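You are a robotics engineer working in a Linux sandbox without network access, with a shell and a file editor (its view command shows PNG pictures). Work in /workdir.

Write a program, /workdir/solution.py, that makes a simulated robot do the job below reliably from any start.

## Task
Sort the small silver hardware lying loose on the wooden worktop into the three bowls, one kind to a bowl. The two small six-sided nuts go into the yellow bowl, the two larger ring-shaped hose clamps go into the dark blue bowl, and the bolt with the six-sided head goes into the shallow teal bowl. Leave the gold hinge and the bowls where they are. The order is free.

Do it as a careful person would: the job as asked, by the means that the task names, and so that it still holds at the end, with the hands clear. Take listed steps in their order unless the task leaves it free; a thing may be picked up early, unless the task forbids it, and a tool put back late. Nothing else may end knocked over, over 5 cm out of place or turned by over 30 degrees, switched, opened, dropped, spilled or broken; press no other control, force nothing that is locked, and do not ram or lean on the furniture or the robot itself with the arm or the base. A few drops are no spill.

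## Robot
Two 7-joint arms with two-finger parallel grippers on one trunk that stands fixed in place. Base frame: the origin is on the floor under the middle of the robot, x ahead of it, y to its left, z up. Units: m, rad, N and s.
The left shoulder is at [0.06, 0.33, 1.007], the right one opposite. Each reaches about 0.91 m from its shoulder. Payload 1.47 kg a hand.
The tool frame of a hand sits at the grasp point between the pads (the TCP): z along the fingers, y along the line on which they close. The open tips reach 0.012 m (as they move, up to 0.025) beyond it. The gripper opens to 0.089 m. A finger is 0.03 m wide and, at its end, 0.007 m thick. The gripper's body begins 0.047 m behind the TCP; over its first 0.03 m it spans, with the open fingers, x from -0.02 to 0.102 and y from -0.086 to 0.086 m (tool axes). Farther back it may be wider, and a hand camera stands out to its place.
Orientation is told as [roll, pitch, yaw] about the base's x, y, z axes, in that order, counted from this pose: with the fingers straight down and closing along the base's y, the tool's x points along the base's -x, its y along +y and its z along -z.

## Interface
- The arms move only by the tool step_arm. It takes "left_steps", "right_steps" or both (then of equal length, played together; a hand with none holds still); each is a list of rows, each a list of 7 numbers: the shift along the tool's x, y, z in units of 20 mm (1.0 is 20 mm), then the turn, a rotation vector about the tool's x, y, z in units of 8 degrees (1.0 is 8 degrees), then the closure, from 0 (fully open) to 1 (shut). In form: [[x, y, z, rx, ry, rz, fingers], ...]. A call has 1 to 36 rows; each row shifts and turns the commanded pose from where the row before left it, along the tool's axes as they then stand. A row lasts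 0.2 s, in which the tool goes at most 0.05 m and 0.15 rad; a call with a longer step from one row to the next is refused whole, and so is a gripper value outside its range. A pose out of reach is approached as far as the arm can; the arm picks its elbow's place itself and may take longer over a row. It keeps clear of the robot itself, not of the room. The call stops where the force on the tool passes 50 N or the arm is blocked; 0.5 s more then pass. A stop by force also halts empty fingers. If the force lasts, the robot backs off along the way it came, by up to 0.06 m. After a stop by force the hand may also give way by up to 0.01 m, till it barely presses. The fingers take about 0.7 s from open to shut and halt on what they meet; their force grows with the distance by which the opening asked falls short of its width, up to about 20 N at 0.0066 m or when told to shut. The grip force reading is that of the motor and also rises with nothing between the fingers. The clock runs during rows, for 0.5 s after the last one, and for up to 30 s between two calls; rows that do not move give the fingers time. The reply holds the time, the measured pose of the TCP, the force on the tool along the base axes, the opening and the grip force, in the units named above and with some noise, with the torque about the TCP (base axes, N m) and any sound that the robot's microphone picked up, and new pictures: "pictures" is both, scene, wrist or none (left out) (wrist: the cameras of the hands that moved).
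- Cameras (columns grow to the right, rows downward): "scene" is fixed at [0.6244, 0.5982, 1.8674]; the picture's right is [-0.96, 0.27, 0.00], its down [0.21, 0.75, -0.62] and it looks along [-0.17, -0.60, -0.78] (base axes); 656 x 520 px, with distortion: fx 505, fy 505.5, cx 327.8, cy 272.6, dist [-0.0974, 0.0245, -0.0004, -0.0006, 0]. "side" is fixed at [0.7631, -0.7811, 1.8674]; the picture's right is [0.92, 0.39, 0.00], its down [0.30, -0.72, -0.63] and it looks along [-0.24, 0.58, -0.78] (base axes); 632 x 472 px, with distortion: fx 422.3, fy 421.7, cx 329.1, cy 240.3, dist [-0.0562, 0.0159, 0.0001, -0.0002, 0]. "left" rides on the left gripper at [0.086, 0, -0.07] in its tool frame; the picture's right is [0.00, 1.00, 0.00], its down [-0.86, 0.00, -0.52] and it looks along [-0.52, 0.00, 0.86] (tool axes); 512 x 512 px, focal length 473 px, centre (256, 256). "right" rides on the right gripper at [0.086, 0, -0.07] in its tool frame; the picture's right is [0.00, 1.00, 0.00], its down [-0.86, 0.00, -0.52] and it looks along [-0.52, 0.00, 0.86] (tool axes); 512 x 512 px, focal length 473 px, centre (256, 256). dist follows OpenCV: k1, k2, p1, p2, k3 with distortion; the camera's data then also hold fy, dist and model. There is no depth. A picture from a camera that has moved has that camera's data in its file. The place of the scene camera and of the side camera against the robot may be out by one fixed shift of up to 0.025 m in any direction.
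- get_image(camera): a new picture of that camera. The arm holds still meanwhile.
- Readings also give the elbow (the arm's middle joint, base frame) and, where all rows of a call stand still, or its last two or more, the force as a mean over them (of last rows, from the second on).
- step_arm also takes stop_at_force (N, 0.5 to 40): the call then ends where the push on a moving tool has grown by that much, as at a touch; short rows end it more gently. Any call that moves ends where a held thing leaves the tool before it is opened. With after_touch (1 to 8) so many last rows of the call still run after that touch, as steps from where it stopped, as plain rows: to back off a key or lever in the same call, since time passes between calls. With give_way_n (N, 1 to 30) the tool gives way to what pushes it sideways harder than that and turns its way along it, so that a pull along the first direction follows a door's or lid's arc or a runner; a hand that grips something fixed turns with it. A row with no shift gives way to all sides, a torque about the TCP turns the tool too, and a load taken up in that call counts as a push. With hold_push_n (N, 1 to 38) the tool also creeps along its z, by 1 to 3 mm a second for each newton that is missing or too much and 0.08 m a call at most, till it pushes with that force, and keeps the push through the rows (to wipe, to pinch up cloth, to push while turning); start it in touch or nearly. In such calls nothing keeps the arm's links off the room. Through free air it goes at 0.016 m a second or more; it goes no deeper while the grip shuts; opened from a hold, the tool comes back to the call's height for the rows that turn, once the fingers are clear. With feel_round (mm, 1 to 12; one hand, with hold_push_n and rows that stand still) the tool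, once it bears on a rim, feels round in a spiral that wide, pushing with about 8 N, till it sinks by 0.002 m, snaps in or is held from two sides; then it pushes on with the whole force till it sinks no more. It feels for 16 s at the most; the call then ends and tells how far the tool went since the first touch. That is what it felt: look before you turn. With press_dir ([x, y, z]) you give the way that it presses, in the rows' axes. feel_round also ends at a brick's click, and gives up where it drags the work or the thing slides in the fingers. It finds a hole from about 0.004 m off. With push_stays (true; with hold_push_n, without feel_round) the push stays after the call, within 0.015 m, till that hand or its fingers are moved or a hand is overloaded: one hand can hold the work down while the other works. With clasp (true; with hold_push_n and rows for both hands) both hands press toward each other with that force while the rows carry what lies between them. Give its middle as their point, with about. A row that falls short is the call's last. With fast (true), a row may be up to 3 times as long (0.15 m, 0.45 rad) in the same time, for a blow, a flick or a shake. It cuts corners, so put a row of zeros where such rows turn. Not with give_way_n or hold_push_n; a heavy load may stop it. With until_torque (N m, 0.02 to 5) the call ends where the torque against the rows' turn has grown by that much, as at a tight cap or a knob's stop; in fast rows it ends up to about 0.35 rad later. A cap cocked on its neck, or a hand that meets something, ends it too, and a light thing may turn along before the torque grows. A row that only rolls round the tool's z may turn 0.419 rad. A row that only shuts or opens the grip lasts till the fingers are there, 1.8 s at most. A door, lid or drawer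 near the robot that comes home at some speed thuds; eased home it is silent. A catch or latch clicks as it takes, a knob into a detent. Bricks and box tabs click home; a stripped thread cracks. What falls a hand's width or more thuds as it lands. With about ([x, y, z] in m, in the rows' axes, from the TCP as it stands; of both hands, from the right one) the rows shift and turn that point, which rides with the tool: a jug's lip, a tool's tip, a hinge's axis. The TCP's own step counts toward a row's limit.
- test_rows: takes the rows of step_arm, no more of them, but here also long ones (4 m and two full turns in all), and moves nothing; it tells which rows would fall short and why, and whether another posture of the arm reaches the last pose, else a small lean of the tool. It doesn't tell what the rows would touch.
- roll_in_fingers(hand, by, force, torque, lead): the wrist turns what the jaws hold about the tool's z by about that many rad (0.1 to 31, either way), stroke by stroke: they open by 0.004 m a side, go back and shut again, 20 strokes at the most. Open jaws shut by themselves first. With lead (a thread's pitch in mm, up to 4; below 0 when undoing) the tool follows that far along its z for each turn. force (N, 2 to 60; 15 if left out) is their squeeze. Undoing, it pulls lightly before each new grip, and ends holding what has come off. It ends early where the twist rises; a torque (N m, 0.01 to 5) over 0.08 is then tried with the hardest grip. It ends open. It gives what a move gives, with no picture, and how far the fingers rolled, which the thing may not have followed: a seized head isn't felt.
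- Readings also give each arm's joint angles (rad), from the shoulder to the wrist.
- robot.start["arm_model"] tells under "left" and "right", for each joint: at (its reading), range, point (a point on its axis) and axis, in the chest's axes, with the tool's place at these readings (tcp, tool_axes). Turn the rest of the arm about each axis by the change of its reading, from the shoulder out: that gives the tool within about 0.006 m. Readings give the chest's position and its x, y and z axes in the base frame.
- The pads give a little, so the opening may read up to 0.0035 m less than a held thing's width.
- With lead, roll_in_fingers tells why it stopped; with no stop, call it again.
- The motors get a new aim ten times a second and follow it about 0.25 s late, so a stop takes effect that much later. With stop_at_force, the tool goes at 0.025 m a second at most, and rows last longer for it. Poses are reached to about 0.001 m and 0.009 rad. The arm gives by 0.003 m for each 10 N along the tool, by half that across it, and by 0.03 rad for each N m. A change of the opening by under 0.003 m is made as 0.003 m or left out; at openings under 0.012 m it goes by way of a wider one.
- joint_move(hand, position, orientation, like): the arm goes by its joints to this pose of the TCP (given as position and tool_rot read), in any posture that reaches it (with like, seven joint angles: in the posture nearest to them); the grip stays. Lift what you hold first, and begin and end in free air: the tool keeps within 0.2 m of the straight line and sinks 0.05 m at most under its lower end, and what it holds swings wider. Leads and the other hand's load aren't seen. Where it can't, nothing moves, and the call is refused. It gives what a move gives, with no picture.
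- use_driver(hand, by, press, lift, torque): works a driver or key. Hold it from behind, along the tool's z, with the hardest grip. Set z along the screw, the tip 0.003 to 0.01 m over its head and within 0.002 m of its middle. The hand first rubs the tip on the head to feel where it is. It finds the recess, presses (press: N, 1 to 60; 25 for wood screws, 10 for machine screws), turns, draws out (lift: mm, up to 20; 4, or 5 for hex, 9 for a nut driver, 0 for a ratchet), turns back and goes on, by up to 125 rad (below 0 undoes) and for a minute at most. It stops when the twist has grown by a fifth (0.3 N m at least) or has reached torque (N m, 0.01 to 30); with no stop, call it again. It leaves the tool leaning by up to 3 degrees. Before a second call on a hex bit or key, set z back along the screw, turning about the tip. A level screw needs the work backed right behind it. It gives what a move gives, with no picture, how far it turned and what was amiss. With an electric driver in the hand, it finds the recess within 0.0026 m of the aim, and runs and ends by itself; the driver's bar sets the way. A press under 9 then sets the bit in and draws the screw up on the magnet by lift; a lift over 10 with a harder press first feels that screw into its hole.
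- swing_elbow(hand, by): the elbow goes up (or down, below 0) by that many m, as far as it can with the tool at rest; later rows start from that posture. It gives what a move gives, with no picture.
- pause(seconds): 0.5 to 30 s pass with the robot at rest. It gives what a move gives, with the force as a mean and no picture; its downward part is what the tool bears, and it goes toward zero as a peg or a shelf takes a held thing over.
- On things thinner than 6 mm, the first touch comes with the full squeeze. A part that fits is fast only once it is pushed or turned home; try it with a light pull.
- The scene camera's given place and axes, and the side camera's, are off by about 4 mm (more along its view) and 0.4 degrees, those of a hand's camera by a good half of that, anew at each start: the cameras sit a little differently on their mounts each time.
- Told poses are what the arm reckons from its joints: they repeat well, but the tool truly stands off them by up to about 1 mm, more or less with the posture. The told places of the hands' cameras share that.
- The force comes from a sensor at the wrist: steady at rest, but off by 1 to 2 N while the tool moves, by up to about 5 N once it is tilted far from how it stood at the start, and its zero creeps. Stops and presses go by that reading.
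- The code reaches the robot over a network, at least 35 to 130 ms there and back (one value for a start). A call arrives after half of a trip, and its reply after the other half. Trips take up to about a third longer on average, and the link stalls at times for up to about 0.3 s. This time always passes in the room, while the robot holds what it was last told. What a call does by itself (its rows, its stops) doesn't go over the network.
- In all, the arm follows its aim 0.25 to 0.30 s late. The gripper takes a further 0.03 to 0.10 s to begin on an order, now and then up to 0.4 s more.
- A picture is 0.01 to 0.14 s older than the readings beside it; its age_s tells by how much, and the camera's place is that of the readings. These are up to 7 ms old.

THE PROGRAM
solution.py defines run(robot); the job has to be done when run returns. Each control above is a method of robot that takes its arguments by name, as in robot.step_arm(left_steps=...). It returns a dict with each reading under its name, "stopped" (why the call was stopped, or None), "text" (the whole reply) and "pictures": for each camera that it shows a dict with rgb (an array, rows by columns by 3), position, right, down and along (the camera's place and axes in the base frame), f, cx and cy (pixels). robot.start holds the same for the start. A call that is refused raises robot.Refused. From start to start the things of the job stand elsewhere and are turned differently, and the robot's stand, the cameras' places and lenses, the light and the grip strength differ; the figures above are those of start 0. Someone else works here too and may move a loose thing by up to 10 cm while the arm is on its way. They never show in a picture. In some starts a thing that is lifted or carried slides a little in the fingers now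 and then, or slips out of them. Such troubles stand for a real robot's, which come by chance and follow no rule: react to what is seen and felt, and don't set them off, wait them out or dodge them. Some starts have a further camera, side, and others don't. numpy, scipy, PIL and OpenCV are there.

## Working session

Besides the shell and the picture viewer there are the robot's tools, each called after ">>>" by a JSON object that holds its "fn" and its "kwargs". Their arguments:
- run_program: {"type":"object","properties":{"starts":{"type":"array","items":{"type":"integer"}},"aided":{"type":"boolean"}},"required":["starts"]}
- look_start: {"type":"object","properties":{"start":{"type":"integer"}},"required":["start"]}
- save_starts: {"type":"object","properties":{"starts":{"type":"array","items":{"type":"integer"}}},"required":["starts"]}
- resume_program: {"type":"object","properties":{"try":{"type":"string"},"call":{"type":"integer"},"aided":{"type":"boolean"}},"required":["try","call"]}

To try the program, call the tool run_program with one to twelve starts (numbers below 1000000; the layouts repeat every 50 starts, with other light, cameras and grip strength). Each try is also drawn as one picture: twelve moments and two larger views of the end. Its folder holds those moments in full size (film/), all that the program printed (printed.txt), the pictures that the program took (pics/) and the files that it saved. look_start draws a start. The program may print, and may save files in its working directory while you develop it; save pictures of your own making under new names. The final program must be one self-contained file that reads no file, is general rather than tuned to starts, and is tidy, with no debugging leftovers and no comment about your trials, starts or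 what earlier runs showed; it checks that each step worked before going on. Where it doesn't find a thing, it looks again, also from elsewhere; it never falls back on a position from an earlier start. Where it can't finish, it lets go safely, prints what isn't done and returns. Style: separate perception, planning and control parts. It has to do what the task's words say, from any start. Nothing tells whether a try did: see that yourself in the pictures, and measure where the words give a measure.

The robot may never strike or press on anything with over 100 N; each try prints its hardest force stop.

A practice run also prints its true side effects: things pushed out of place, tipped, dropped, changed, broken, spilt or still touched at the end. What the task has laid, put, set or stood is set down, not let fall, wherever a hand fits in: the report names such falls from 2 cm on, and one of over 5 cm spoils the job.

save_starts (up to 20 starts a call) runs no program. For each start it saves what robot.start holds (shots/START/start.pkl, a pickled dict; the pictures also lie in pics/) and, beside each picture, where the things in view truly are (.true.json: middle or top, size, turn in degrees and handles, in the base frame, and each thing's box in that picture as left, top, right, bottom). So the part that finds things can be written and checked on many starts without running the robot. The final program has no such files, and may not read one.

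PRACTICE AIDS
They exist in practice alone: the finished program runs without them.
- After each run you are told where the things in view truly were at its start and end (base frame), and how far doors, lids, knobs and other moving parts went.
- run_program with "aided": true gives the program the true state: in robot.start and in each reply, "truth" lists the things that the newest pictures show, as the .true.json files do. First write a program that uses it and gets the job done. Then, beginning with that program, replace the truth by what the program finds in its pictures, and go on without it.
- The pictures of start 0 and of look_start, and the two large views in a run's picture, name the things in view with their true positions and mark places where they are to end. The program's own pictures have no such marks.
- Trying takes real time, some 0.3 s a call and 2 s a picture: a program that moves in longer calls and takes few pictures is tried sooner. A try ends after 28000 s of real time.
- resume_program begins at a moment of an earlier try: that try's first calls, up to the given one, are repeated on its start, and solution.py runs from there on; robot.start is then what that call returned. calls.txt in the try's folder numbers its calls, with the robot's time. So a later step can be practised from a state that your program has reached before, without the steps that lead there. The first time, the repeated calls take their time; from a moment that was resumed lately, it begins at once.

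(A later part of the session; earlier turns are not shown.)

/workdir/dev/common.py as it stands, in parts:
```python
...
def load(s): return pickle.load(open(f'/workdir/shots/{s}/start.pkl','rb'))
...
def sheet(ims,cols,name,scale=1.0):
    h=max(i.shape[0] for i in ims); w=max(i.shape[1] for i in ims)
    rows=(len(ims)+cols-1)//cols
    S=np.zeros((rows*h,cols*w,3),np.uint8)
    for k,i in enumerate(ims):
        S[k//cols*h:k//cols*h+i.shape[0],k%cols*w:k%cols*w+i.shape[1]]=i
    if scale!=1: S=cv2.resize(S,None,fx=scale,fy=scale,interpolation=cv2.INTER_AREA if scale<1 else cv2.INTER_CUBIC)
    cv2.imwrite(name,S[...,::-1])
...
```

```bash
        """The measured pose, with its spin counted through the turns that the last joint has made."""
        axes = Rotation.from_euler("xyz", self.read("tool_rot")).as_matrix() @ np.diag([-1.0, 1.0, -1.0])
        pose = Pose.from_axes(self.read("position"), axes)
        wound = bearing(pose.at - self.shoulder) + np.sign(self.shoulder[1]) * self.read("joint angles")[6]
        return Pose(pose.at, pose.lean, wound + wrap(pose.spin - wound))

    def holds(self):
        return self.closure == 1.0 and self.read("width") > 0.005

    def rows(self, poses, step):
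        rows, last = [], self.pose()
        for goal in poses:
            for pose in last.toward(goal, step, 0.14):
                turn = Rotation.from_matrix(last.axes.T @ pose.axes).as_rotvec()
                rows.append([*map(float, last.local(pose.at) / 0.02), *map(float, turn / np.radians(8)), self.closure])
                last = pose
        return rows

    def play(self, steps, **options):
        """Send rows ({hand: rows}) in as many calls as they need; returns why they stopped, or None."""
        for first in range(0, len(steps[self.hand]), 36):
            reply = self.robot.step_arm(**{f"{hand}_steps": rows[first:first + 36] for hand, rows in steps.items()},
                                        **options)
            self.readings.update(reply)
            if reply["stopped"]:
                return reply["stopped"]
        return None

    def move(self, poses, step=0.04):
        stopped = self.play({self.hand: self.rows(poses, step)})
        if stopped or np.linalg.norm(self.pose().at - poses[-1].at) > 0.012:
            raise Mishap(f"the {self.hand} arm did not get there ({stopped or 'it fell short'})")

    def lower(self, pose, beyond):
        """Go gently to a pose and on straight down, by `beyond` at most, until the hand touches.
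        Returns how far above the pose that was, or None without a touch."""
        near = pose.shifted(0.005 * UP)
        if self.pose().at[2] > near.at[2]:
            if self.play({self.hand: self.rows([near], 0.004)}, stop_at_force=TOUCH_FORCE):
                return self.pose().at[2] - pose.at[2]
        if self.play({self.hand: self.rows([pose.shifted(-beyond * UP)], 0.0012)}, stop_at_force=TOUCH_FORCE):
            return self.pose().at[2] - pose.at[2]
        return None

    def aim_fingers(self, opening):
        """Set the opening that the fingers take with the next move."""
        self.closure = float(np.clip(1.0 - opening / FULL_OPENING, 0.0, 1.0))

    def set_fingers(self, opening):
        self.aim_fingers(opening)
        self.play({self.hand: [[0.0] * 6 + [self.closure]] * 2})

    def picture(self):
        reply = self.robot.get_image(camera=self.hand)
        self.readings.update(reply)
        return reply["pictures"][self.hand]

    def look(self):
        return View(self.picture(), self.camera_offset, float(self.read("width")))


def move_together(arms, poses):
    """Move both arms at once, each in a straight line to its pose ({hand: pose})."""
    steps = {arm.hand: arm.rows([poses[arm.hand]], 0.04) for arm in arms}
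    length = max(map(len, steps.values()))
    for arm in arms:
        steps[arm.hand] += [[0.0] * 6 + [arm.closure]] * (length - len(steps[arm.hand]))
    stopped = arms[0].play(steps)
    if stopped:
        raise Mishap(f"the arms did not get there ({stopped})")
E
cat > src/60_task.py <<'E'


# =====================================================================================
# Task
# =====================================================================================

class Job:
    def __init__(self, robot):
        readings = dict(robot.start)
        self.arms = [Arm(robot, readings, hand) for hand in HANDS]
        self.world = None
        self.busy = None        # the arm that is away from its rest

    def sort(self):
        for _ in range(ROUNDS):
            self.survey()
            if not self.missing():
                return
            for _ in range(12):
                if not self.world.strays():
                    break
                try:
                    self.bring(*self.choose())
                except Mishap as mishap:
                    print(f"Trying again: {mishap}.")

    def missing(self):
        return {kind: count - self.world.sorted_count(kind) for kind, count in COUNT.items()
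                if self.world.sorted_count(kind) < count}

    # ---- looking

    def survey(self):
        """Picture the whole worktop with both hands and build the world anew."""
        self.take_turn(None)
        for arm in self.arms:
            arm.aim_fingers(FULL_OPENING)
        rests = {arm.hand: rest_pose(arm.shoulder) for arm in self.arms}
        move_together(self.arms, rests)
        pictures = {arm: [] for arm in self.arms}
        for index, row in enumerate(SURVEY_ROWS):
            for column in SURVEY_COLUMNS[::-1 if index % 2 else 1]:
                move_together(self.arms, survey_poses(row, column))
                for arm in self.arms:
                    pictures[arm].append(arm.picture())
        move_together(self.arms, rests)
        views = []
        for arm in self.arms:
            opening = float(arm.read("width"))
            arm.camera_offset = camera_offset(pictures[arm], opening)
            views += [View(picture, arm.camera_offset, opening) for picture in pictures[arm]]
        self.world = World.from_survey(views)

    def look_around(self, arm, point):
        """Look at a place from well above it."""
        pose = self.planner(arm).viewpoint(np.append(point[:2], self.world.table), 0.36)
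        if pose:
            self.travel(arm, pose)
            self.world.update(arm.look())

    # ---- moving

    def planner(self, arm, target=None):
        return Planner(arm.shoulder, self.world, target)

    def travel(self, arm, goal):
        opening = max(float(arm.read("width")), (1.0 - arm.closure) * FULL_OPENING)
        arm.move(self.planner(arm).route(arm.pose(), goal, opening))

    def take_turn(self, arm):
        """Only one arm works at a time; the other waits at its rest."""
        if self.busy not in (None, arm):
            self.travel(self.busy, rest_pose(self.busy.shoulder))
        self.busy = arm

    # ---- one part

    def release_plan(self, arm, part, grasp, bowl):
        """How to set a part down in a bowl or, without one, where the other arm can take it."""
        planner = self.planner(arm, part)
        if bowl:
            spots = planner.spots_in(bowl, leave_room=COUNT[part.shape.kind] > 1)
        else:
            spots = planner.spots_between(next(other for other in self.arms if other is not arm).shoulder)
        return planner.release(spots, grasp.pose.local(part.points()), grasp)

    def choose(self):
        """The next move: an arm, a part, and its bowl (None to pass it on to the other arm)."""
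        moves = []
        for part, arm in product(self.world.strays(), self.arms):
            grasp = self.planner(arm, part).grasp(part)
            for bowl in (GOAL[part.shape.kind], None) if grasp else ():
                release = self.release_plan(arm, part, grasp, bowl)
                if release:
                    cost = grasp.cost + release.cost + (0 if bowl else 2.5) + 0.5 * apart(part.at, arm.shoulder)
                    moves.append((cost + 0.3 * (arm is not self.busy), arm, part, bowl))
                    break
        if not moves:
            raise Mishap("no arm can take what is left")
        return min(moves, key=lambda move: move[0])[1:]

    def bring(self, arm, part, bowl):
        self.take_turn(arm)
        try:
            part, grasp = self.line_up(arm, part)
            self.pick(arm, part, grasp)
            self.put(arm, part, grasp, bowl)
        except Mishap:
            if not arm.holds():
                self.look_around(arm, arm.pose().at)
            raise

    def line_up(self, arm, part):
        """Hover over a part until the camera confirms the grasp that is planned for it."""
        kind, grasp = part.shape.kind, self.planner(arm, part).grasp(part)
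        for _ in range(4):
            arm.aim_fingers(grasp.opening)
            self.travel(arm, grasp.hover)
            found = [new for new in self.world.update(arm.look()) if new.shape.kind == kind and new.bowl != GOAL[kind]]
            if not found:
                raise Mishap(f"the {kind} is not where it was")
            part = min(found, key=lambda new: apart(new.at, grasp.spot))
            hover, grasp = grasp.hover, self.planner(arm, part).grasp(part, grasp.hover.spin)
            if not grasp:
                raise Mishap(f"the {kind} cannot be taken with the {arm.hand} hand")
            if np.linalg.norm(grasp.hover.at - hover.at) < 0.015 and abs(grasp.hover.spin - hover.spin) < 0.3:
                return part, grasp
        raise Mishap(f"the {kind} could not be pinned down")

    def pick(self, arm, part, grasp):
        arm.aim_fingers(grasp.opening)
        arm.move([grasp.hover])
        drop = grasp.pose.at[2] - part.at[2] - depth_below(grasp.pose.axes, fingertips(grasp.opening))
        touch = arm.lower(grasp.pose.shifted(-drop * UP), 0.008)
        if touch is None or touch > 0.005:
            arm.move([grasp.hover], 0.02)
            raise Mishap(f"the fingers did not come down beside the {part.shape.kind}")
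        arm.move([grasp.pose.shifted(touch * UP)])
        arm.set_fingers(0.0)
        if not arm.holds() or abs(arm.read("width") - grasp.width) > 0.01:
            arm.set_fingers(max(grasp.opening, arm.read("width") + RELEASE_PLAY))
            arm.move([grasp.hover], 0.02)
            raise Mishap(f"the fingers missed the {part.shape.kind}")
        self.world.parts.remove(part)
        arm.move([grasp.hover], 0.015)

    def put(self, arm, part, grasp, bowl):
        kind = part.shape.kind
        release = self.release_plan(arm, part, grasp, bowl)
        self.travel(arm, release.hover)
        if not arm.holds():
            raise Mishap(f"the {kind} slipped out")
        view = arm.look()
        touch = arm.lower(release.pose, 0.01)
        if not arm.holds():
            arm.move([release.hover], 0.02)
            raise Mishap(f"the {kind} slipped out")
        arm.move([arm.pose().shifted(0.001 * UP)])
        arm.set_fingers(arm.read("width") + RELEASE_PLAY)
        arm.move([release.hover], 0.015)
        arm.set_fingers(0.06)
        self.world.update(arm.look())
        if not any(apart(new.at, release.spot) < 0.03 for new in self.world.parts):
            self.world.parts.append(Part(part.shape, release.spot, part.yaw, part.score, bowl))


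def run(robot):
    job = Job(robot)
    job.sort()
    print(job.missing())
E
python - <<'E'
p='/workdir/dev/src/00_head.py'; s=open(p).read()
s=s.replace("from functools import lru_cache\n","from functools import lru_cache\nfrom itertools import product\n")
s=s.replace('''WRIST_BACK, WRIST_ASIDE = 0.247, 0.076
''','''WRIST_BACK, WRIST_ASIDE = 0.247, 0.076
MOST_REACH = 0.92       # level distance from the shoulder
MOST_LEAN = 1.2         # of the tool from straight down
MOST_TURN = 2.2         # of the camera from pointing away from the shoulder

# How the work is done.
SURVEY_ROWS = ((0.52, 1.38, 0.54), (0.70, 1.36, 0.75), (0.56, 1.38, 1.12))     # camera x, z and lean
SURVEY_COLUMNS = ((0.56, -0.10), (0.34, -0.34), (0.10, -0.56))                  # left and right camera y
LEAST_SCORE = 0.33      # of a match that counts as a part
TRAVEL_HEIGHT = 0.125   # of the TCP over the worktop
TIP_GAP = 0.0012        # under the fingertips as they grip
RELEASE_PLAY = 0.014    # by which the fingers open to let go
TOUCH_FORCE = 3.0
ROUNDS = 2
''')
open(p,'w').write(s)
p='/workdir/dev/src/10_view.py'; s=open(p).read()
s=s.replace('def fit_bowl(outline, colour, table):\n    """The centre of a bowl, or None unless a long arc of its outline fits."""','def fit_bowl(outline, colour, table, degrees):\n    """The centre of a bowl, or None unless so many degrees of its outline fit."""').replace("len(sectors) >= 11","10 * len(sectors) >= degrees")
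open(p,'w').write(s)
E
cat > wrap.py <<'E'


# ---------------- development wrapper ----------------
import pickle as _pk, time as _tm, traceback as _tb, sys as _sys
_LOG=[]; _TXT=[]
def _say(*a):
    _TXT.append(' '.join(str(x) for x in a))
_print=print
def print(*a):
    _say('PRINT',*a); _print(*a)
def _parts(tr):
    return [(t['name'].split()[-1],[round(v,3) for v in t['centre']],t.get('yaw'),t.get('tilt')) for t in tr or [] if t['name'][0] in 'hdw']
class _Proxy:
    def __init__(s,r): s.r=r; s.start=r.start; s.Refused=r.Refused; s.n=0; s.last=dict(r.start)
    def __getattr__(s,name):
        f=getattr(s.r,name)
        def g(**kw):
            s.n+=1
            o=f(**kw); s.last.update(o)
            fr=_sys._getframe(1); st=[]
            while fr: st.append(fr.f_code.co_name); fr=fr.f_back
            st='/'.join(x for x in st[::-1] if x not in ('run','_run','sort','<module>','play','g','main','bring','_call_with_frames_removed'))[-46:]
            hs=[h for h in HANDS if h+'_steps' in kw or kw.get('camera')==h or kw.get('hand')==h]
            if name=='get_image':
                h=kw['camera']
                _LOG.append(dict(n=s.n,tag=st,cam=h,pic=o['pictures'][h],truth=o.get('truth'),state={k:v for k,v in s.last.items() if k.startswith(('left_','right_'))}))
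                if 'survey' not in st: _say(s.n,o.get('time_s'),st,'TRUTH',_parts(o.get('truth')))
            elif len(hs)==1 or o.get('stopped'):
                h=hs[0]; L=s.last
                _say(s.n,o.get('time_s'),st,h[0],len(kw.get(h+'_steps',[])),'p',L[h+'_position'],'w',L[h+'_width'],'F',L[h+'_force'],'q',np.round(L[h+'_joint angles'],1).tolist(),'ez',L[h+'_elbow'][2],o.get('stopped') or '')
            return o
        return g
def _show(ps): return [(p.shape.kind+str(SHAPES.index(p.shape)),np.round(p.at[:2],4).tolist(),round(np.degrees(p.yaw)),round(float(p.score),2),p.bowl) for p in ps]
def _hook(cls,name,after):
    f=getattr(cls,name)
    def g(self,*a,**k):
        t=_tm.process_time(); o=f(self,*a,**k); after(self,a,o,round(_tm.process_time()-t,1)); return o
    setattr(cls,name,g)
def _vis(v): return v and dict(at=np.round(v.pose.at,4).tolist(),lean=np.round(v.pose.lean,2).tolist(),spin=round(float(v.pose.spin),2),op=round(float(v.opening),3),cost=round(float(v.cost),2))
_hook(World,'update',lambda s,a,o,t:_say('   SEEN',t,_show(o),{c:np.round(b,3).tolist() for c,b in s.bowls.items()}))
_hook(Job,'survey',lambda s,a,o,t:s.world and _say('   SURVEY',t,round(s.world.table,4),round(s.world.front,3),{c:np.round(b,3).tolist() for c,b in s.world.bowls.items()},_show(s.world.parts),[np.round(x.camera_offset,4).tolist() for x in s.arms]))
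_hook(Job,'choose',lambda s,a,o,t:_say('   CHOOSE',t,o and (o[0].hand,_show([o[1]]),o[2])))
_hook(Job,'line_up',lambda s,a,o,t:_say('   GRASP',t,_vis(o[1])))
_hook(Job,'release_plan',lambda s,a,o,t:_sys._getframe(2).f_code.co_name!='choose' and _say('   RELEASE',t,_vis(o)))
_hook(Arm,'lower',lambda s,a,o,t:_say('   TOUCH',o if o is None else round(float(o),4)))
_run=run
def run(robot):
    try: _run(_Proxy(robot))
    except Exception:
        _say(_tb.format_exc()); _print(_tb.format_exc()[-600:])
    open('log.txt','w').write('\n'.join(_TXT)+'\n')
    _pk.dump(_LOG,open('log.pkl','wb'))
E
./build.sh wrap.py; cat > t7.py <<'E'
from t3 import *
import sys
for s in map(int,sys.argv[1:]):
    D,V=views(s); t0=time.time()
    W=World.from_survey([v for t,v in V if t=='survey']); print(s,'survey',round(time.time()-t0,1),[(p.shape.kind,round(p.score,2),p.bowl) for p in W.parts],len(W.clutter))
    for p in W.strays():
        for h,sh in (('L',np.array([.06,.33,1.007])),('R',np.array([.06,-.33,1.007]))):
            t0=time.time(); P=Planner(sh,W,p); g=P.grasp(p); t1=time.time()
            r=g and P.release(P.spots_in(GOAL[p.shape.kind],p.shape.kind!='bolt'),g.pose.local(p.points()),g); t2=time.time()
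            f=lambda v:v and (np.round(v.pose.at,3).tolist(),np.round(v.pose.lean,2).tolist(),round(float(v.pose.spin),2),round(float(v.cost),2))
            ro=r and P.route(g.hover,r.hover,g.width)
            print('  ',p.shape.kind,h,f(g),round(t1-t0,1),f(r),round(t2-t1,1),ro and (len(ro),round(max(x.at[2] for x in ro),3)),round(time.time()-t2,1))
E
timeout 500 python t7.py 0 12 7
```

```text
0 survey 27.2 [('nut', np.float32(0.79), None), ('nut', np.float32(0.78), None), ('clamp', np.float32(0.64), None), ('bolt', np.float32(0.63), None), ('clamp', np.float32(0.6), None)] 5361
   nut L ([0.494, 0.335, 0.965], [0.0, 0.0], 0.42, 0.04) 0.0 ([0.502, 0.018, 0.969], [0.0, -0.0], -0.62, 0.05) 0.2 (15, np.float64(1.063)) 0.1
   nut R ([0.494, 0.331, 0.969], [0.05, 0.52], 1.47, 0.57) 0.0 ([0.508, 0.048, 0.973], [0.4, 0.34], 0.7, 0.16) 0.2 (13, np.float64(1.063)) 0.1
   nut L None 0.0 None 0.0 None 0.0
   nut R ([0.544, -0.593, 0.965], [0.0, 0.0], -0.16, 0.03) 0.0 ([0.502, 0.065, 0.969], [0.0, 0.0], 0.73, 0.0) 0.2 (29, np.float64(1.063)) 0.2
   clamp L None 0.0 None 0.0 None 0.0
   clamp R ([0.558, -0.509, 0.964], [0.0, 0.0], -1.57, 0.12) 0.0 ([0.553, -0.197, 0.968], [0.0, 0.0], 0.26, 0.09) 0.3 (18, np.float64(1.063)) 0.1
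   clamp L ([0.553, 0.258, 0.964], [0.0, 0.0], -0.37, 0.02) 0.0 ([0.549, -0.222, 0.972], [0.15, -0.17], -0.85, 0.22) 0.4 (21, np.float64(1.063)) 0.1
   clamp R ([0.555, 0.255, 0.967], [0.13, 0.35], 1.2, 0.61) 0.1 ([0.56, -0.197, 0.971], [0.36, 0.1], 0.26, 0.16) 0.3 (20, np.float64(1.063)) 0.1
   bolt L None 1.3 None 0.0 None 0.0
   bolt R ([0.658, -0.356, 0.965], [0.0, 0.0], -0.84, 0.08) 0.0 ([0.76, -0.093, 0.976], [0.28, 0.1], 0.33, 0.3) 0.3 (15, np.float64(1.063)) 0.1
12 survey 28.3 [('nut', np.float32(0.82), None), ('clamp', np.float32(0.67), None), ('nut', np.float32(0.66), None), ('clamp', np.float32(0.65), None), ('bolt', np.float32(0.54), None), ('bolt', np.float32(0.35), None)] 5473
   nut L ([0.703, 0.433, 0.965], [0.0, 0.0], 0.26, 0.04) 0.0 ([0.536, 0.426, 0.969], [0.0, 0.0], 0.2, 0.0) 0.1 (9, np.float64(1.064)) 0.1
   nut R None 0.0 None 0.0 None 0.0
   nut L ([0.576, -0.205, 0.969], [0.22, -0.2], -0.73, 0.31) 0.0 ([0.534, 0.426, 0.973], [0.29, 0.06], 0.2, 0.09) 0.1 (27, np.float64(1.064)) 0.1
   nut R ([0.578, -0.206, 0.965], [0.0, 0.0], 0.31, 0.08) 0.0 None 0.6 None 0.0
   clamp L ([0.697, 0.325, 0.968], [0.21, -0.21], -0.79, 0.45) 0.3 ([0.485, -0.089, 0.972], [0.21, -0.21], -0.78, 0.09) 0.2 (21, np.float64(1.064)) 0.1
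   clamp R None 1.8 None 0.0 None 0.0
   clamp L ([0.679, -0.188, 0.969], [0.37, -0.37], -0.79, 0.94) 0.1 ([0.484, -0.088, 0.973], [0.37, -0.37], -0.78, 0.16) 0.2 (11, np.float64(1.064)) 0.1
   clamp R ([0.682, -0.19, 0.964], [0.0, 0.0], -0.79, 0.58) 0.4 ([0.473, -0.066, 0.968], [0.0, 0.0], 0.57, 0.18) 0.4 (14, np.float64(1.064)) 0.1
   bolt L None 0.0 None 0.0 None 0.0
   bolt R ([0.805, -0.222, 0.968], [0.3, -0.05], -0.16, 0.83) 0.1 ([0.705, 0.031, 0.972], [0.26, 0.14], 0.5, 0.09) 0.2 (13, np.float64(1.064)) 0.1
7 survey 26.7 [('nut', np.float32(0.78), None), ('nut', np.float32(0.75), None), ('clamp', np.float32(0.61), None), ('clamp', np.float32(0.6), None), ('bolt', np.float32(0.45), None)] 2973
   nut L None 0.0 None 0.0 None 0.0
   nut R ([0.706, -0.48, 0.968], [0.16, -0.25], -0.99, 0.45) 0.2 ([0.61, 0.126, 0.974], [0.12, 0.1], 0.69, 0.15) 0.2 (26, np.float64(1.064)) 0.1
   nut L ([0.655, 0.431, 0.965], [0.0, 0.0], 0.21, 0.0) 0.0 ([0.601, 0.157, 0.969], [0.0, -0.0], -0.31, 0.0) 0.2 (14, np.float64(1.064)) 0.1
   nut R None 0.0 None 0.0 None 0.0
   clamp L ([0.6, 0.356, 0.964], [0.0, 0.0], 0.58, 0.05) 0.0 ([0.633, -0.186, 0.976], [0.28, -0.25], -0.73, 0.37) 0.3 (24, np.float64(1.064)) 0.1
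   clamp R ([0.594, 0.352, 0.967], [0.75, 0.49], 0.58, 0.93) 0.1 ([0.645, -0.158, 0.976], [0.65, 0.19], 0.29, 0.36) 0.3 (24, np.float64(1.064)) 0.1
   clamp L None 0.0 None 0.0 None 0.0
   clamp R ([0.757, -0.371, 0.965], [0.08, -0.0], -0.0, 0.13) 0.0 ([0.645, -0.157, 0.971], [0.14, 0.04], 0.29, 0.1) 0.2 (12, np.float64(1.064)) 0.1
   bolt L None 0.0 None 0.0 None 0.0
   bolt R ([0.819, -0.397, 0.97], [0.33, -0.05], 0.31, 1.22) 0.4 ([0.814, 0.022, 0.975], [0.61, 0.29], 0.44, 1.02) 0.6 (19, np.float64(1.064)) 0.1
```

>>> {"fn": "run_program", "kwargs": {"starts": [0,1,2,3], "aided": true}}

```text
start 0: the program ran to its end; ended at 397 s after 188 calls; force stops 0; side effects: none; picture: runs/006_start0/film.png
truly, at the start (base frame, m): hex nut middle [0.495, 0.334, 0.945], turned -128.0 degrees; dog bowl middle [0.479, 0.041, 0.975], turned 158.0 degrees; hex nut middle [0.544, -0.592, 0.945], turned 82.0 degrees; hose clamp middle [0.556, 0.256, 0.946], turned -18.0 degrees; dog bowl middle [0.53, -0.202, 0.975], turned -90.0 degrees; hose clamp middle [0.558, -0.505, 0.946], turned 87.0 degrees; hex bolt middle [0.652, -0.347, 0.949], turned 129.0 degrees; water pan middle [0.76, -0.092, 0.968], turned -90.0 degrees
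truly, at the end (base frame, m): hex nut middle [0.504, 0.017, 0.949], turned -125.0 degrees; dog bowl middle [0.479, 0.041, 0.975], turned 159.0 degrees; hex nut middle [0.544, -0.592, 0.945], turned 82.0 degrees; hose clamp middle [0.556, 0.256, 0.946], turned -18.0 degrees; dog bowl middle [0.53, -0.202, 0.975], turned -90.0 degrees; hose clamp middle [0.548, -0.198, 0.95], turned -165.0 degrees; hex bolt middle [0.652, -0.347, 0.949], turned 129.0 degrees; water pan middle [0.76, -0.092, 0.968], turned -90.0 degrees; line spool middle [0.71, -0.69, 0.951], turned -90.0 degrees
Trying again: the fingers missed the nut.
Trying again: the clamp is not where it was.
Trying again: the clamp is not where it was.
Trying again: the clamp is not where it was.
Trying again: the clamp is not where it was.
Trying again: the clamp is not where it was.
Trying again: the clamp is not where it was.
Trying again: the clamp is not where it was.
Trying again: the clamp is not where it was.
Trying again: the clamp is not where it was.
Trying again: the clamp is not where it was.
Trying again: the nut is not where it was.
Trying again: the nut is not where it was.
Trying again: the nut is not where it was.
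Trying again: the nut is not where it was.
Trying again: the nut is not where it was.
Trying again: the nut is not where it was.
Trying again: the nut is not where it was.
Trying again: the nut is not where it was.
Trying again: the nut is not where it was.
Trying again: the nut is not where it was.
Trying again: the nut is not where it was.
{'nut': 1, 'clamp': 1, 'bolt': 1}

start 1: the program ran to its end; ended at 350 s after 155 calls; force stops 0; side effects: none; picture: runs/006_start1/film.png
truly, at the start (base frame, m): hex nut middle [0.625, 0.264, 0.945], turned 41.0 degrees; dog bowl middle [0.53, 0.108, 0.975], turned 0.0 degrees; hex nut middle [0.562, -0.505, 0.945], turned -100.0 degrees; hose clamp middle [0.673, 0.168, 0.946], turned -135.0 degrees; dog bowl middle [0.501, -0.137, 0.975], turned -8.0 degrees; hose clamp middle [0.759, -0.359, 0.946], turned -28.0 degrees; hex bolt middle [0.575, -0.31, 0.949], turned 66.0 degrees; water pan middle [0.76, -0.002, 0.968], turned -90.0 degrees
truly, at the end (base frame, m): hex nut middle [0.625, 0.264, 0.945], turned 41.0 degrees; dog bowl middle [0.53, 0.108, 0.975], turned 0.0 degrees; hex nut middle [0.562, -0.505, 0.945], turned -100.0 degrees; hose clamp middle [0.673, 0.168, 0.946], turned -135.0 degrees; dog bowl middle [0.501, -0.137, 0.975], turned -8.0 degrees; hose clamp middle [0.759, -0.359, 0.946], turned -28.0 degrees; hex bolt middle [0.575, -0.31, 0.949], turned 66.0 degrees; water pan middle [0.76, -0.002, 0.968], turned -90.0 degrees; line spool middle [0.71, -0.74, 0.951], turned -90.0 degrees
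Trying again: the nut is not where it was.
Trying again: the nut is not where it was.
Trying again: the nut is not where it was.
Trying again: the nut is not where it was.
Trying again: the nut is not where it was.
Trying again: the nut is not where it was.
Trying again: the nut is not where it was.
Trying again: the nut is not where it was.
Trying again: the nut is not where it was.
Trying again: the nut is not where it was.
Trying again: the nut is not where it was.
Trying again: the nut is not where it was.
Trying again: the nut is not where it was.
Trying again: the nut is not where it was.
Trying again: the nut is not where it was.
Trying again: the nut is not where it was.
Trying again: the nut is not where it was.
Trying again: the nut is not where it was.
Trying again: the nut is not where it was.
Trying again: the nut is not where it was.
Trying again: the nut is not where it was.
Trying again: the nut is not where it was.
Trying again: the nut is not where it was.
Trying again: the nut is not where it was.
{'nut': 2, 'clamp': 2, 'bolt': 1}

start 2: the program ran to its end; ended at 328 s after 154 calls; force stops 0; side effects: none; picture: runs/006_start2/film.png
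truly, at the start (base frame, m): hex nut middle [0.533, 0.189, 0.945], turned -168.0 degrees; dog bowl middle [0.53, 0.042, 0.975], turned 0.0 degrees; hex nut middle [0.601, -0.524, 0.945], turned 108.0 degrees; hose clamp middle [0.649, 0.362, 0.946], turned 36.0 degrees; dog bowl middle [0.487, -0.207, 0.975], turned 60.0 degrees; hose clamp middle [0.69, -0.307, 0.946], turned -108.0 degrees; hex bolt middle [0.766, -0.481, 0.949], turned 150.0 degrees; water pan middle [0.76, -0.068, 0.968], turned -90.0 degrees
truly, at the end (base frame, m): hex nut middle [0.554, 0.064, 0.96], turned 128.0 degrees; dog bowl middle [0.53, 0.042, 0.975], turned 0.0 degrees; hex nut middle [0.555, 0.064, 0.949], turned -171.0 degrees; hose clamp middle [0.462, -0.184, 0.956], turned -54.0 degrees; dog bowl middle [0.487, -0.207, 0.975], turned 60.0 degrees; hose clamp middle [0.504, -0.202, 0.95], turned -164.0 degrees; hex bolt middle [0.754, -0.07, 0.953], turned -159.0 degrees; water pan middle [0.76, -0.068, 0.968], turned -90.0 degrees
Trying again: the fingers missed the nut.
{'nut': 1}

start 3: the program ran to its end; ended at 427 s after 189 calls; force stops 0; side effects: none; picture: runs/006_start3/film.png
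truly, at the start (base frame, m): hex nut middle [0.649, 0.337, 0.945], turned -18.0 degrees; dog bowl middle [0.472, 0.113, 0.975], turned 168.0 degrees; hex nut middle [0.514, -0.356, 0.945], turned -109.0 degrees; hose clamp middle [0.762, 0.331, 0.946], turned -39.0 degrees; dog bowl middle [0.482, -0.175, 0.975], turned 91.0 degrees; hose clamp middle [0.745, -0.483, 0.946], turned 26.0 degrees; hex bolt middle [0.675, -0.194, 0.949], turned -13.0 degrees; water pan middle [0.76, -0.03, 0.968], turned -90.0 degrees
truly, at the end (base frame, m): hex nut middle [0.713, 0.391, 0.945], turned -22.0 degrees; dog bowl middle [0.472, 0.113, 0.975], turned 168.0 degrees; hex nut middle [0.498, 0.138, 0.949], turned -44.0 degrees; hose clamp middle [0.762, 0.331, 0.946], turned -39.0 degrees; dog bowl middle [0.482, -0.175, 0.975], turned 91.0 degrees; hose clamp middle [0.505, -0.167, 0.95], turned 37.0 degrees; hex bolt middle [0.675, -0.194, 0.949], turned -13.0 degrees; water pan middle [0.76, -0.03, 0.968], turned -90.0 degrees; butt hinge middle [0.79, 0.23, 0.945], turned -60.0 degrees; line spool middle [0.71, -0.59, 0.951], turned -90.0 degrees
Trying again: the nut is not where it was.
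Trying again: the nut is not where it was.
Trying again: the nut is not where it was.
Trying again: the nut is not where it was.
Trying again: the nut is not where it was.
Trying again: the fingers missed the nut.
Trying again: the nut is not where it was.
Trying again: the nut is not where it was.
Trying again: the nut is not where it was.
Trying again: the nut is not where it was.
Trying again: the nut is not where it was.
Trying again: the nut is not where it was.
Trying again: the nut is not where it was.
Trying again: the nut is not where it was.
Trying again: the nut is not where it was.
Trying again: the nut is not where it was.
Trying again: the nut is not where it was.
Trying again: the nut is not where it was.
Trying again: the nut is not where it was.
Trying again: the nut is not where it was.
Trying again: the nut is not where it was.
Trying again: the nut is not where it was.
{'nut': 1, 'clamp': 1, 'bolt': 1}
```

```bash
cd /workdir/runs; cut -c1-330 006_start0/log.txt | head -75
```

```text
   SURVEY 36.8 0.9388 0.378 {'yellow': [0.478, 0.041], 'blue': [0.53, -0.203], 'teal': [0.76, -0.093]} [('nut0', [0.4942, 0.3346], 354, 0.83, None), ('nut0', [0.5437, -0.5925], 21, 0.77, None), ('clamp1', [0.5579, -0.5098], 90, 0.65, None), ('bolt2', [0.6506, -0.3485], 129, 0.65, None), ('clamp1', [0.5516, 0.2584], 339, 0.62, No
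   CHOOSE 2.6 ('left', [('nut0', [0.4942, 0.3346], 354, 0.83, None)], 'yellow')
30 68.3 n_module_as_main/_run_code/line_up/travel/move l 13 p [0.4946, 0.3358, 1.0506] w 0.0372 F [0.3, 0.1, 0.0] q [-1.0, -0.3, 0.9, 2.0, 0.2, 1.3, 0.2] ez 1.299 
31 None _module_as_main/_run_code/line_up/look/picture TRUTH [('nut', [0.495, 0.334, 0.945], -128.0, 0), ('bowl', [0.479, 0.041, 0.975], 158.0, 0), ('nut', [0.544, -0.592, 0.945], 82.0, 0), ('clamp', [0.556, 0.256, 0.946], -18.0, 0), ('bowl', [0.53, -0.202, 0.975], -90.0, 0), ('clamp', [0.558, -0.505, 0.946], 87.0, 0), ('bolt', 
   SEEN 0.5 [('nut0', [0.4942, 0.3345], 51, 0.91, None)] {'yellow': [0.478, 0.041], 'blue': [0.53, -0.203], 'teal': [0.76, -0.093]}
   GRASP 0.6 {'at': [0.4942, 0.3345, 0.965], 'lean': [0.0, 0.0], 'spin': 0.37, 'op': 0.037, 'cost': 0.06}
32 69.7 _run_module_as_main/_run_code/pick/move l 1 p [0.4947, 0.3345, 1.0505] w 0.0372 F [0.1, 0.0, -0.1] q [-1.0, -0.2, 0.9, 2.0, 0.2, 1.3, 0.2] ez 1.3 
33 74.5 _run_module_as_main/_run_code/pick/lower l 21 p [0.4941, 0.3347, 0.9679] w 0.0372 F [0.1, 0.0, 0.0] q [-0.9, -0.2, 0.9, 2.2, 0.2, 1.1, 0.2] ez 1.301 
34 76.2 _run_module_as_main/_run_code/pick/lower l 11 p [0.4943, 0.3347, 0.9644] w 0.0372 F [-0.1, 0.0, 0.7] q [-0.9, -0.2, 0.9, 2.2, 0.2, 1.1, 0.2] ez 1.3009 stopped in row 6 (left hand): the force on the tool changed by as much as was asked; the commanded pose now lies on the row's line, as far along as the tool got
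   TOUCH 0.0014
35 77.0 _run_module_as_main/_run_code/pick/move l 1 p [0.4938, 0.3339, 0.9661] w 0.0372 F [0.0, -0.3, 0.0] q [-0.9, -0.2, 0.9, 2.2, 0.2, 1.1, 0.2] ez 1.3009 
36 78.4 _run_module_as_main/_run_code/pick/set_fingers l 2 p [0.4938, 0.3339, 0.9662] w 0.0 F [0.0, -0.3, 0.0] q [-0.9, -0.2, 0.9, 2.2, 0.2, 1.1, 0.2] ez 1.301 
37 79.8 _run_module_as_main/_run_code/pick/set_fingers l 2 p [0.4938, 0.3339, 0.9662] w 0.0367 F [-0.1, -0.2, 0.0] q [-0.9, -0.2, 0.9, 2.2, 0.2, 1.1, 0.2] ez 1.301 
38 81.4 _run_module_as_main/_run_code/pick/move l 5 p [0.4932, 0.3347, 1.0501] w 0.0367 F [0.2, -0.1, -0.3] q [-0.9, -0.2, 0.8, 2.0, 0.2, 1.3, 0.2] ez 1.3 
39 84.1 dule_as_main/_run_code/look_around/travel/move l 10 p [0.4686, 0.3338, 1.1964] w 0.0367 F [0.1, -0.6, 0.3] q [-0.7, -0.7, 0.4, 2.1, 0.4, 1.2, -0.3] ez 1.267 
40 None ule_as_main/_run_code/look_around/look/picture TRUTH [('nut', [0.476, 0.275, 0.945], -125.0, 0), ('bowl', [0.479, 0.041, 0.975], 158.0, 0), ('nut', [0.544, -0.592, 0.945], 82.0, 0), ('clamp', [0.556, 0.256, 0.946], -18.0, 0), ('bowl', [0.53, -0.202, 0.975], -90.0, 0), ('clamp', [0.558, -0.505, 0.946], 87.0, 0), ('bolt', 
   SEEN 1.5 [('nut0', [0.4759, 0.2762], 354, 0.83, None), ('clamp1', [0.5512, 0.2578], 345, 0.6, None)] {'yellow': [0.478, 0.041], 'blue': [0.53, -0.203], 'teal': [0.76, -0.093]}
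PRINT Trying again: the fingers missed the nut.
   CHOOSE 3.3 ('left', [('nut0', [0.4759, 0.2762], 354, 0.83, None)], 'yellow')
41 92.0 n_module_as_main/_run_code/line_up/travel/move l 12 p [0.4761, 0.2759, 1.0497] w 0.0367 F [0.1, -0.2, -0.2] q [-0.6, -0.3, 0.7, 2.0, 0.2, 1.3, -0.6] ez 1.3 
42 None _module_as_main/_run_code/line_up/look/picture TRUTH [('nut', [0.476, 0.275, 0.945], -125.0, 0), ('bowl', [0.479, 0.041, 0.975], 158.0, 0), ('nut', [0.544, -0.592, 0.945], 82.0, 0), ('clamp', [0.556, 0.256, 0.946], -18.0, 0), ('bowl', [0.53, -0.202, 0.975], -90.0, 0), ('clamp', [0.558, -0.505, 0.946], 87.0, 0), ('bolt', 
   SEEN 0.5 [('nut0', [0.4757, 0.2762], 354, 0.92, None)] {'yellow': [0.478, 0.041], 'blue': [0.53, -0.203], 'teal': [0.76, -0.093]}
   GRASP 0.6 {'at': [0.4757, 0.2762, 0.965], 'lean': [0.0, 0.0], 'spin': -0.63, 'op': 0.037, 'cost': 0.05}
43 93.4 _run_module_as_main/_run_code/pick/move l 1 p [0.4759, 0.2765, 1.0499] w 0.0367 F [0.2, -0.1, 0.0] q [-0.6, -0.3, 0.7, 2.0, 0.2, 1.3, -0.6] ez 1.3001 
44 98.2 _run_module_as_main/_run_code/pick/lower l 21 p [0.4756, 0.2772, 0.968] w 0.0367 F [0.0, 0.0, -0.2] q [-0.6, -0.2, 0.7, 2.2, 0.2, 1.1, -0.6] ez 1.302 
45 100.0 _run_module_as_main/_run_code/pick/lower l 11 p [0.4755, 0.2762, 0.9646] w 0.0367 F [-0.2, -0.2, 0.5] q [-0.6, -0.2, 0.7, 2.2, 0.2, 1.1, -0.6] ez 1.302 stopped in row 6 (left hand): the force on the tool changed by as much as was asked; the commanded pose now lies on the row's line, as far along as the tool got
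   TOUCH 0.0016
46 100.8 _run_module_as_main/_run_code/pick/move l 1 p [0.4756, 0.2764, 0.9665] w 0.0367 F [-0.1, 0.0, -0.1] q [-0.6, -0.2, 0.7, 2.2, 0.2, 1.1, -0.6] ez 1.302 
47 102.2 _run_module_as_main/_run_code/pick/set_fingers l 2 p [0.4756, 0.2764, 0.9665] w 0.0192 F [0.1, 0.0, 0.0] q [-0.6, -0.2, 0.7, 2.2, 0.2, 1.1, -0.6] ez 1.302 
48 104.0 _run_module_as_main/_run_code/pick/move l 6 p [0.4757, 0.2767, 1.0498] w 0.0192 F [0.2, 0.1, -0.5] q [-0.6, -0.3, 0.7, 2.0, 0.2, 1.3, -0.7] ez 1.3002 
   RELEASE 0.2 {'at': [0.5016, 0.0181, 0.969], 'lean': [0.0, -0.0], 'spin': -0.61, 'op': 0.033, 'cost': 0.05}
49 107.4 _run_module_as_main/_run_code/put/travel/move l 13 p [0.5025, 0.0182, 1.0546] w 0.0192 F [-0.1, 0.2, 0.0] q [-0.2, 0.4, 1.0, 1.5, -0.3, 1.4, 0.2] ez 1.2719 
50 None _run_module_as_main/_run_code/put/look/picture TRUTH [('nut', [0.504, 0.017, 1.032], -125.0, 1), ('bowl', [0.479, 0.041, 0.975], 158.0, 0), ('nut', [0.544, -0.592, 0.945], 82.0, 0), ('clamp', [0.556, 0.256, 0.946], -18.0, 0), ('bowl', [0.53, -0.202, 0.975], -90.0, 0), ('clamp', [0.558, -0.505, 0.946], 87.0, 0), ('bolt', 
51 112.3 _run_module_as_main/_run_code/put/lower l 21 p [0.5026, 0.0181, 0.9745] w 0.0192 F [0.2, 0.0, -0.1] q [-0.2, 0.4, 1.0, 1.7, -0.3, 1.2, 0.2] ez 1.2681 
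52 113.7 _run_module_as_main/_run_code/put/lower l 13 p [0.5029, 0.018, 0.9717] w 0.0192 F [-0.1, -0.3, 0.3] q [-0.2, 0.4, 1.0, 1.7, -0.3, 1.2, 0.2] ez 1.267 stopped in row 4 (left hand): the force on the tool changed by as much as was asked; the commanded pose now lies on the row's line, as far along as the tool got
   TOUCH 0.0027
53 114.5 _run_module_as_main/_run_code/put/move l 1 p [0.5026, 0.0181, 0.9728] w 0.0192 F [-0.1, 0.0, -0.2] q [-0.2, 0.4, 1.0, 1.7, -0.3, 1.2, 0.2] ez 1.2681 
54 115.8 _run_module_as_main/_run_code/put/set_fingers l 2 p [0.5026, 0.018, 0.9729] w 0.0331 F [-0.2, -0.1, 0.0] q [-0.2, 0.4, 1.0, 1.7, -0.3, 1.2, 0.2] ez 1.2681 
55 117.6 _run_module_as_main/_run_code/put/move l 6 p [0.5014, 0.018, 1.0535] w 0.0331 F [0.1, 0.1, -0.3] q [-0.2, 0.3, 1.0, 1.5, -0.3, 1.4, 0.2] ez 1.2729 
56 119.0 _run_module_as_main/_run_code/put/set_fingers l 2 p [0.5012, 0.0179, 1.0535] w 0.06 F [0.1, 0.1, -0.2] q [-0.2, 0.3, 1.0, 1.5, -0.3, 1.4, 0.2] ez 1.2729 
57 None _run_module_as_main/_run_code/put/look/picture TRUTH [('nut', [0.504, 0.017, 0.949], -125.0, 0), ('bowl', [0.479, 0.041, 0.975], 159.0, 0), ('nut', [0.544, -0.592, 0.945], 82.0, 0), ('clamp', [0.556, 0.256, 0.946], -18.0, 0), ('bowl', [0.53, -0.202, 0.975], -90.0, 0), ('clamp', [0.558, -0.505, 0.946], 87.0, 0), ('bolt', 
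   SEEN 0.5 [('nut0', [0.5034, 0.018], 354, 0.79, 'yellow')] {'yellow': [0.478, 0.041], 'blue': [0.53, -0.203], 'teal': [0.76, -0.093]}
   CHOOSE 2.0 ('left', [('clamp1', [0.5512, 0.2578], 345, 0.6, None)], 'blue')
58 124.7 n_module_as_main/_run_code/line_up/travel/move l 12 p [0.5513, 0.2581, 1.0504] w 0.054 F [-0.1, 0.0, -0.3] q [-0.6, 0.1, 0.8, 1.7, -0.1, 1.3, -0.1] ez 1.2959 
59 None _module_as_main/_run_code/line_up/look/picture TRUTH [('nut', [0.504, 0.017, 0.949], -125.0, 0), ('bowl', [0.479, 0.041, 0.975], 159.0, 0), ('nut', [0.544, -0.592, 0.945], 82.0, 0), ('clamp', [0.556, 0.256, 0.946], -18.0, 0), ('bowl', [0.53, -0.202, 0.975], -90.0, 0), ('clamp', [0.558, -0.505, 0.946], 87.0, 0), ('bolt', 
   SEEN 0.1 [] {'yellow': [0.478, 0.041], 'blue': [0.53, -0.203], 'teal': [0.76, -0.093]}
60 127.0 dule_as_main/_run_code/look_around/travel/move l 8 p [0.526, 0.2606, 1.196] w 0.054 F [0.2, -0.4, 0.3] q [-0.6, -0.5, 0.6, 1.9, 0.4, 1.1, -0.3] ez 1.2879 
61 None ule_as_main/_run_code/look_around/look/picture TRUTH [('nut', [0.504, 0.017, 0.949], -125.0, 0), ('bowl', [0.479, 0.041, 0.975], 159.0, 0), ('nut', [0.544, -0.592, 0.945], 82.0, 0), ('clamp', [0.556, 0.256, 0.946], -18.0, 0), ('bowl', [0.53, -0.202, 0.975], -90.0, 0), ('clamp', [0.558, -0.505, 0.946], 87.0, 0), ('bolt', 
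   SEEN 0.4 [('clamp1', [0.5513, 0.2578], 342, 0.71, None)] {'yellow': [0.478, 0.041], 'blue': [0.53, -0.203], 'teal': [0.76, -0.093]}
PRINT Trying again: the clamp is not where it was.
   CHOOSE 2.9 ('left', [('clamp1', [0.5513, 0.2578], 342, 0.71, None)], 'blue')
62 132.7 n_module_as_main/_run_code/line_up/travel/move l 8 p [0.5523, 0.2584, 1.0493] w 0.054 F [-0.2, -0.2, -0.2] q [-0.7, 0.1, 0.9, 1.7, -0.1, 1.4, -0.1] ez 1.2949 
63 None _module_as_main/_run_code/line_up/look/picture TRUTH [('nut', [0.504, 0.017, 0.949], -125.0, 0), ('bowl', [0.479, 0.041, 0.975], 159.0, 0), ('nut', [0.544, -0.592, 0.945], 82.0, 0), ('clamp', [0.556, 0.256, 0.946], -18.0, 0), ('bowl', [0.53, -0.202, 0.975], -90.0, 0), ('clamp', [0.558, -0.505, 0.946], 87.0, 0), ('bolt', 
   SEEN 0.1 [] {'yellow': [0.478, 0.041], 'blue': [0.53, -0.203], 'teal': [0.76, -0.093]}
64 135.2 dule_as_main/_run_code/look_around/travel/move l 8 p [0.5262, 0.2614, 1.1961] w 0.0545 F [0.2, -0.4, 0.2] q [-0.7, -0.5, 0.6, 1.9, 0.4, 1.1, -0.3] ez 1.287 
65 None ule_as_main/_run_code/look_around/look/picture TRUTH [('nut', [0.504, 0.017, 0.949], -125.0, 0), ('bowl', [0.479, 0.041, 0.975], 159.0, 0), ('nut', [0.544, -0.592, 0.945], 82.0, 0), ('clamp', [0.556, 0.256, 0.946], -18.0, 0), ('bowl', [0.53, -0.202, 0.975], -90.0, 0), ('clamp', [0.558, -0.505, 0.946], 87.0, 0), ('bolt', 
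   SEEN 0.4 [('clamp1', [0.551, 0.2579], 342, 0.73, None)] {'yellow': [0.478, 0.041], 'blue': [0.53, -0.203], 'teal': [0.76, -0.093]}
PRINT Trying again: the clamp is not where it was.
   CHOOSE 2.6 ('left', [('clamp1', [0.551, 0.2579], 342, 0.73, None)], 'blue')
66 140.5 n_module_as_main/_run_code/line_up/travel/move l 8 p [0.5519, 0.2583, 1.0489] w 0.054 F [0.0, 0.2, 0.0] q [-0.7, 0.1, 0.9, 1.7, -0.1, 1.4, -0.1] ez 1.2952 
67 None _module_as_main/_run_code/line_up/look/picture TRUTH [('nut', [0.504, 0.017, 0.949], -125.0, 0), ('bowl', [0.479, 0.041, 0.975], 159.0, 0), ('nut', [0.544, -0.592, 0.945], 82.0, 0), ('clamp', [0.556, 0.256, 0.946], -18.0, 0), ('bowl', [0.53, -0.202, 0.975], -90.0, 0), ('clamp', [0.558, -0.505, 0.946], 87.0, 0), ('bolt', 
   SEEN 0.1 [] {'yellow': [0.478, 0.041], 'blue': [0.53, -0.203], 'teal': [0.76, -0.093]}
68 142.9 dule_as_main/_run_code/look_around/travel/move l 8 p [0.5262, 0.2614, 1.1958] w 0.054 F [0.2, -0.5, 0.1] q [-0.7, -0.5, 0.6, 1.9, 0.4, 1.1, -0.3] ez 1.2851 
69 None ule_as_main/_run_code/look_around/look/picture TRUTH [('nut', [0.504, 0.017, 0.949], -125.0, 0), ('bowl', [0.479, 0.041, 0.975], 159.0, 0), ('nut', [0.544, -0.592, 0.945], 82.0, 0), ('clamp', [0.556, 0.256, 0.946], -18.0, 0), ('bowl', [0.53, -0.202, 0.975], -90.0, 0), ('clamp', [0.558, -0.505, 0.946], 87.0, 0), ('bolt', 
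   SEEN 0.6 [('clamp1', [0.5513, 0.2582], 342, 0.69, None)] {'yellow': [0.478, 0.041], 'blue': [0.53, -0.203], 'teal': [0.76, -0.093]}
PRINT Trying again: the clamp is not where it was.
   CHOOSE 4.1 ('left', [('clamp1', [0.5513, 0.2582], 342, 0.69, None)], 'blue')
70 149.9 n_module_as_main/_run_code/line_up/travel/move l 8 p [0.5521, 0.2575, 1.0496] w 0.054 F [-0.1, 0.0, 0.2] q [-0.7, 0.1, 0.9, 1.7, -0.1, 1.3, -0.1] ez 1.2961 
71 None _module_as_main/_run_code/line_up/look/picture TRUTH [('nut', [0.504, 0.017, 0.949], -125.0, 0), ('bowl', [0.479, 0.041, 0.975], 159.0, 0), ('nut', [0.544, -0.592, 0.945], 82.0, 0), ('clamp', [0.556, 0.256, 0.946], -18.0, 0), ('bowl', [0.53, -0.202, 0.975], -90.0, 0), ('clamp', [0.558, -0.505, 0.946], 87.0, 0), ('bolt', 
   SEEN 0.1 [] {'yellow': [0.478, 0.041], 'blue': [0.53, -0.203], 'teal': [0.76, -0.093]}
72 152.4 dule_as_main/_run_code/look_around/travel/move l 8 p [0.5274, 0.2607, 1.196] w 0.054 F [0.2, -0.5, 0.2] q [-0.8, -0.5, 0.7, 1.9, 0.4, 1.2, -0.3] ez 1.2849 
73 None ule_as_main/_run_code/look_around/look/picture TRUTH [('nut', [0.504, 0.017, 0.949], -125.0, 0), ('bowl', [0.479, 0.041, 0.975], 159.0, 0), ('nut', [0.544, -0.592, 0.945], 82.0, 0), ('clamp', [0.556, 0.256, 0.946], -18.0, 0), ('bowl', [0.53, -0.202, 0.975], -90.0, 0), ('clamp', [0.558, -0.505, 0.946], 87.0, 0), ('bolt', 
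   SEEN 0.6 [('clamp1', [0.5514, 0.2577], 342, 0.7, None)] {'yellow': [0.478, 0.041], 'blue': [0.53, -0.203], 'teal': [0.76, -0.093]}
PRINT Trying again: the clamp is not where it was.
   CHOOSE 4.1 ('left', [('clamp1', [0.5514, 0.2577], 342, 0.7, None)], 'blue')
```

```bash
cd /workdir/dev; cat > v4.py <<'E'
from common import *
import sys
# v4.py rundir [first count] : non-survey pictures
L=pickle.load(open(f'/workdir/runs/{sys.argv[1]}/log.pkl','rb'))
if len(sys.argv)>2 and sys.argv[2]=='n': L=[e for e in L if e['n'] in map(int,sys.argv[3:])]
else:
    L=[e for e in L if 'survey' not in e['tag']]
    if len(sys.argv)>2: L=L[int(sys.argv[2]):int(sys.argv[2])+int(sys.argv[3])]
ims=[]
for e in L:
    im=e['pic']['rgb'].copy(); cv2.putText(im,f"{e['n']} {e['tag'][-30:]}",(5,25),0,.8,(255,255,255),2); ims.append(im)
c=min(len(ims),6 if len(ims)>12 else 4)
sheet(ims,c,'a.png',min(1,1700/512/c))
E
python v4.py 006_start2
```

```text
(no output)
```

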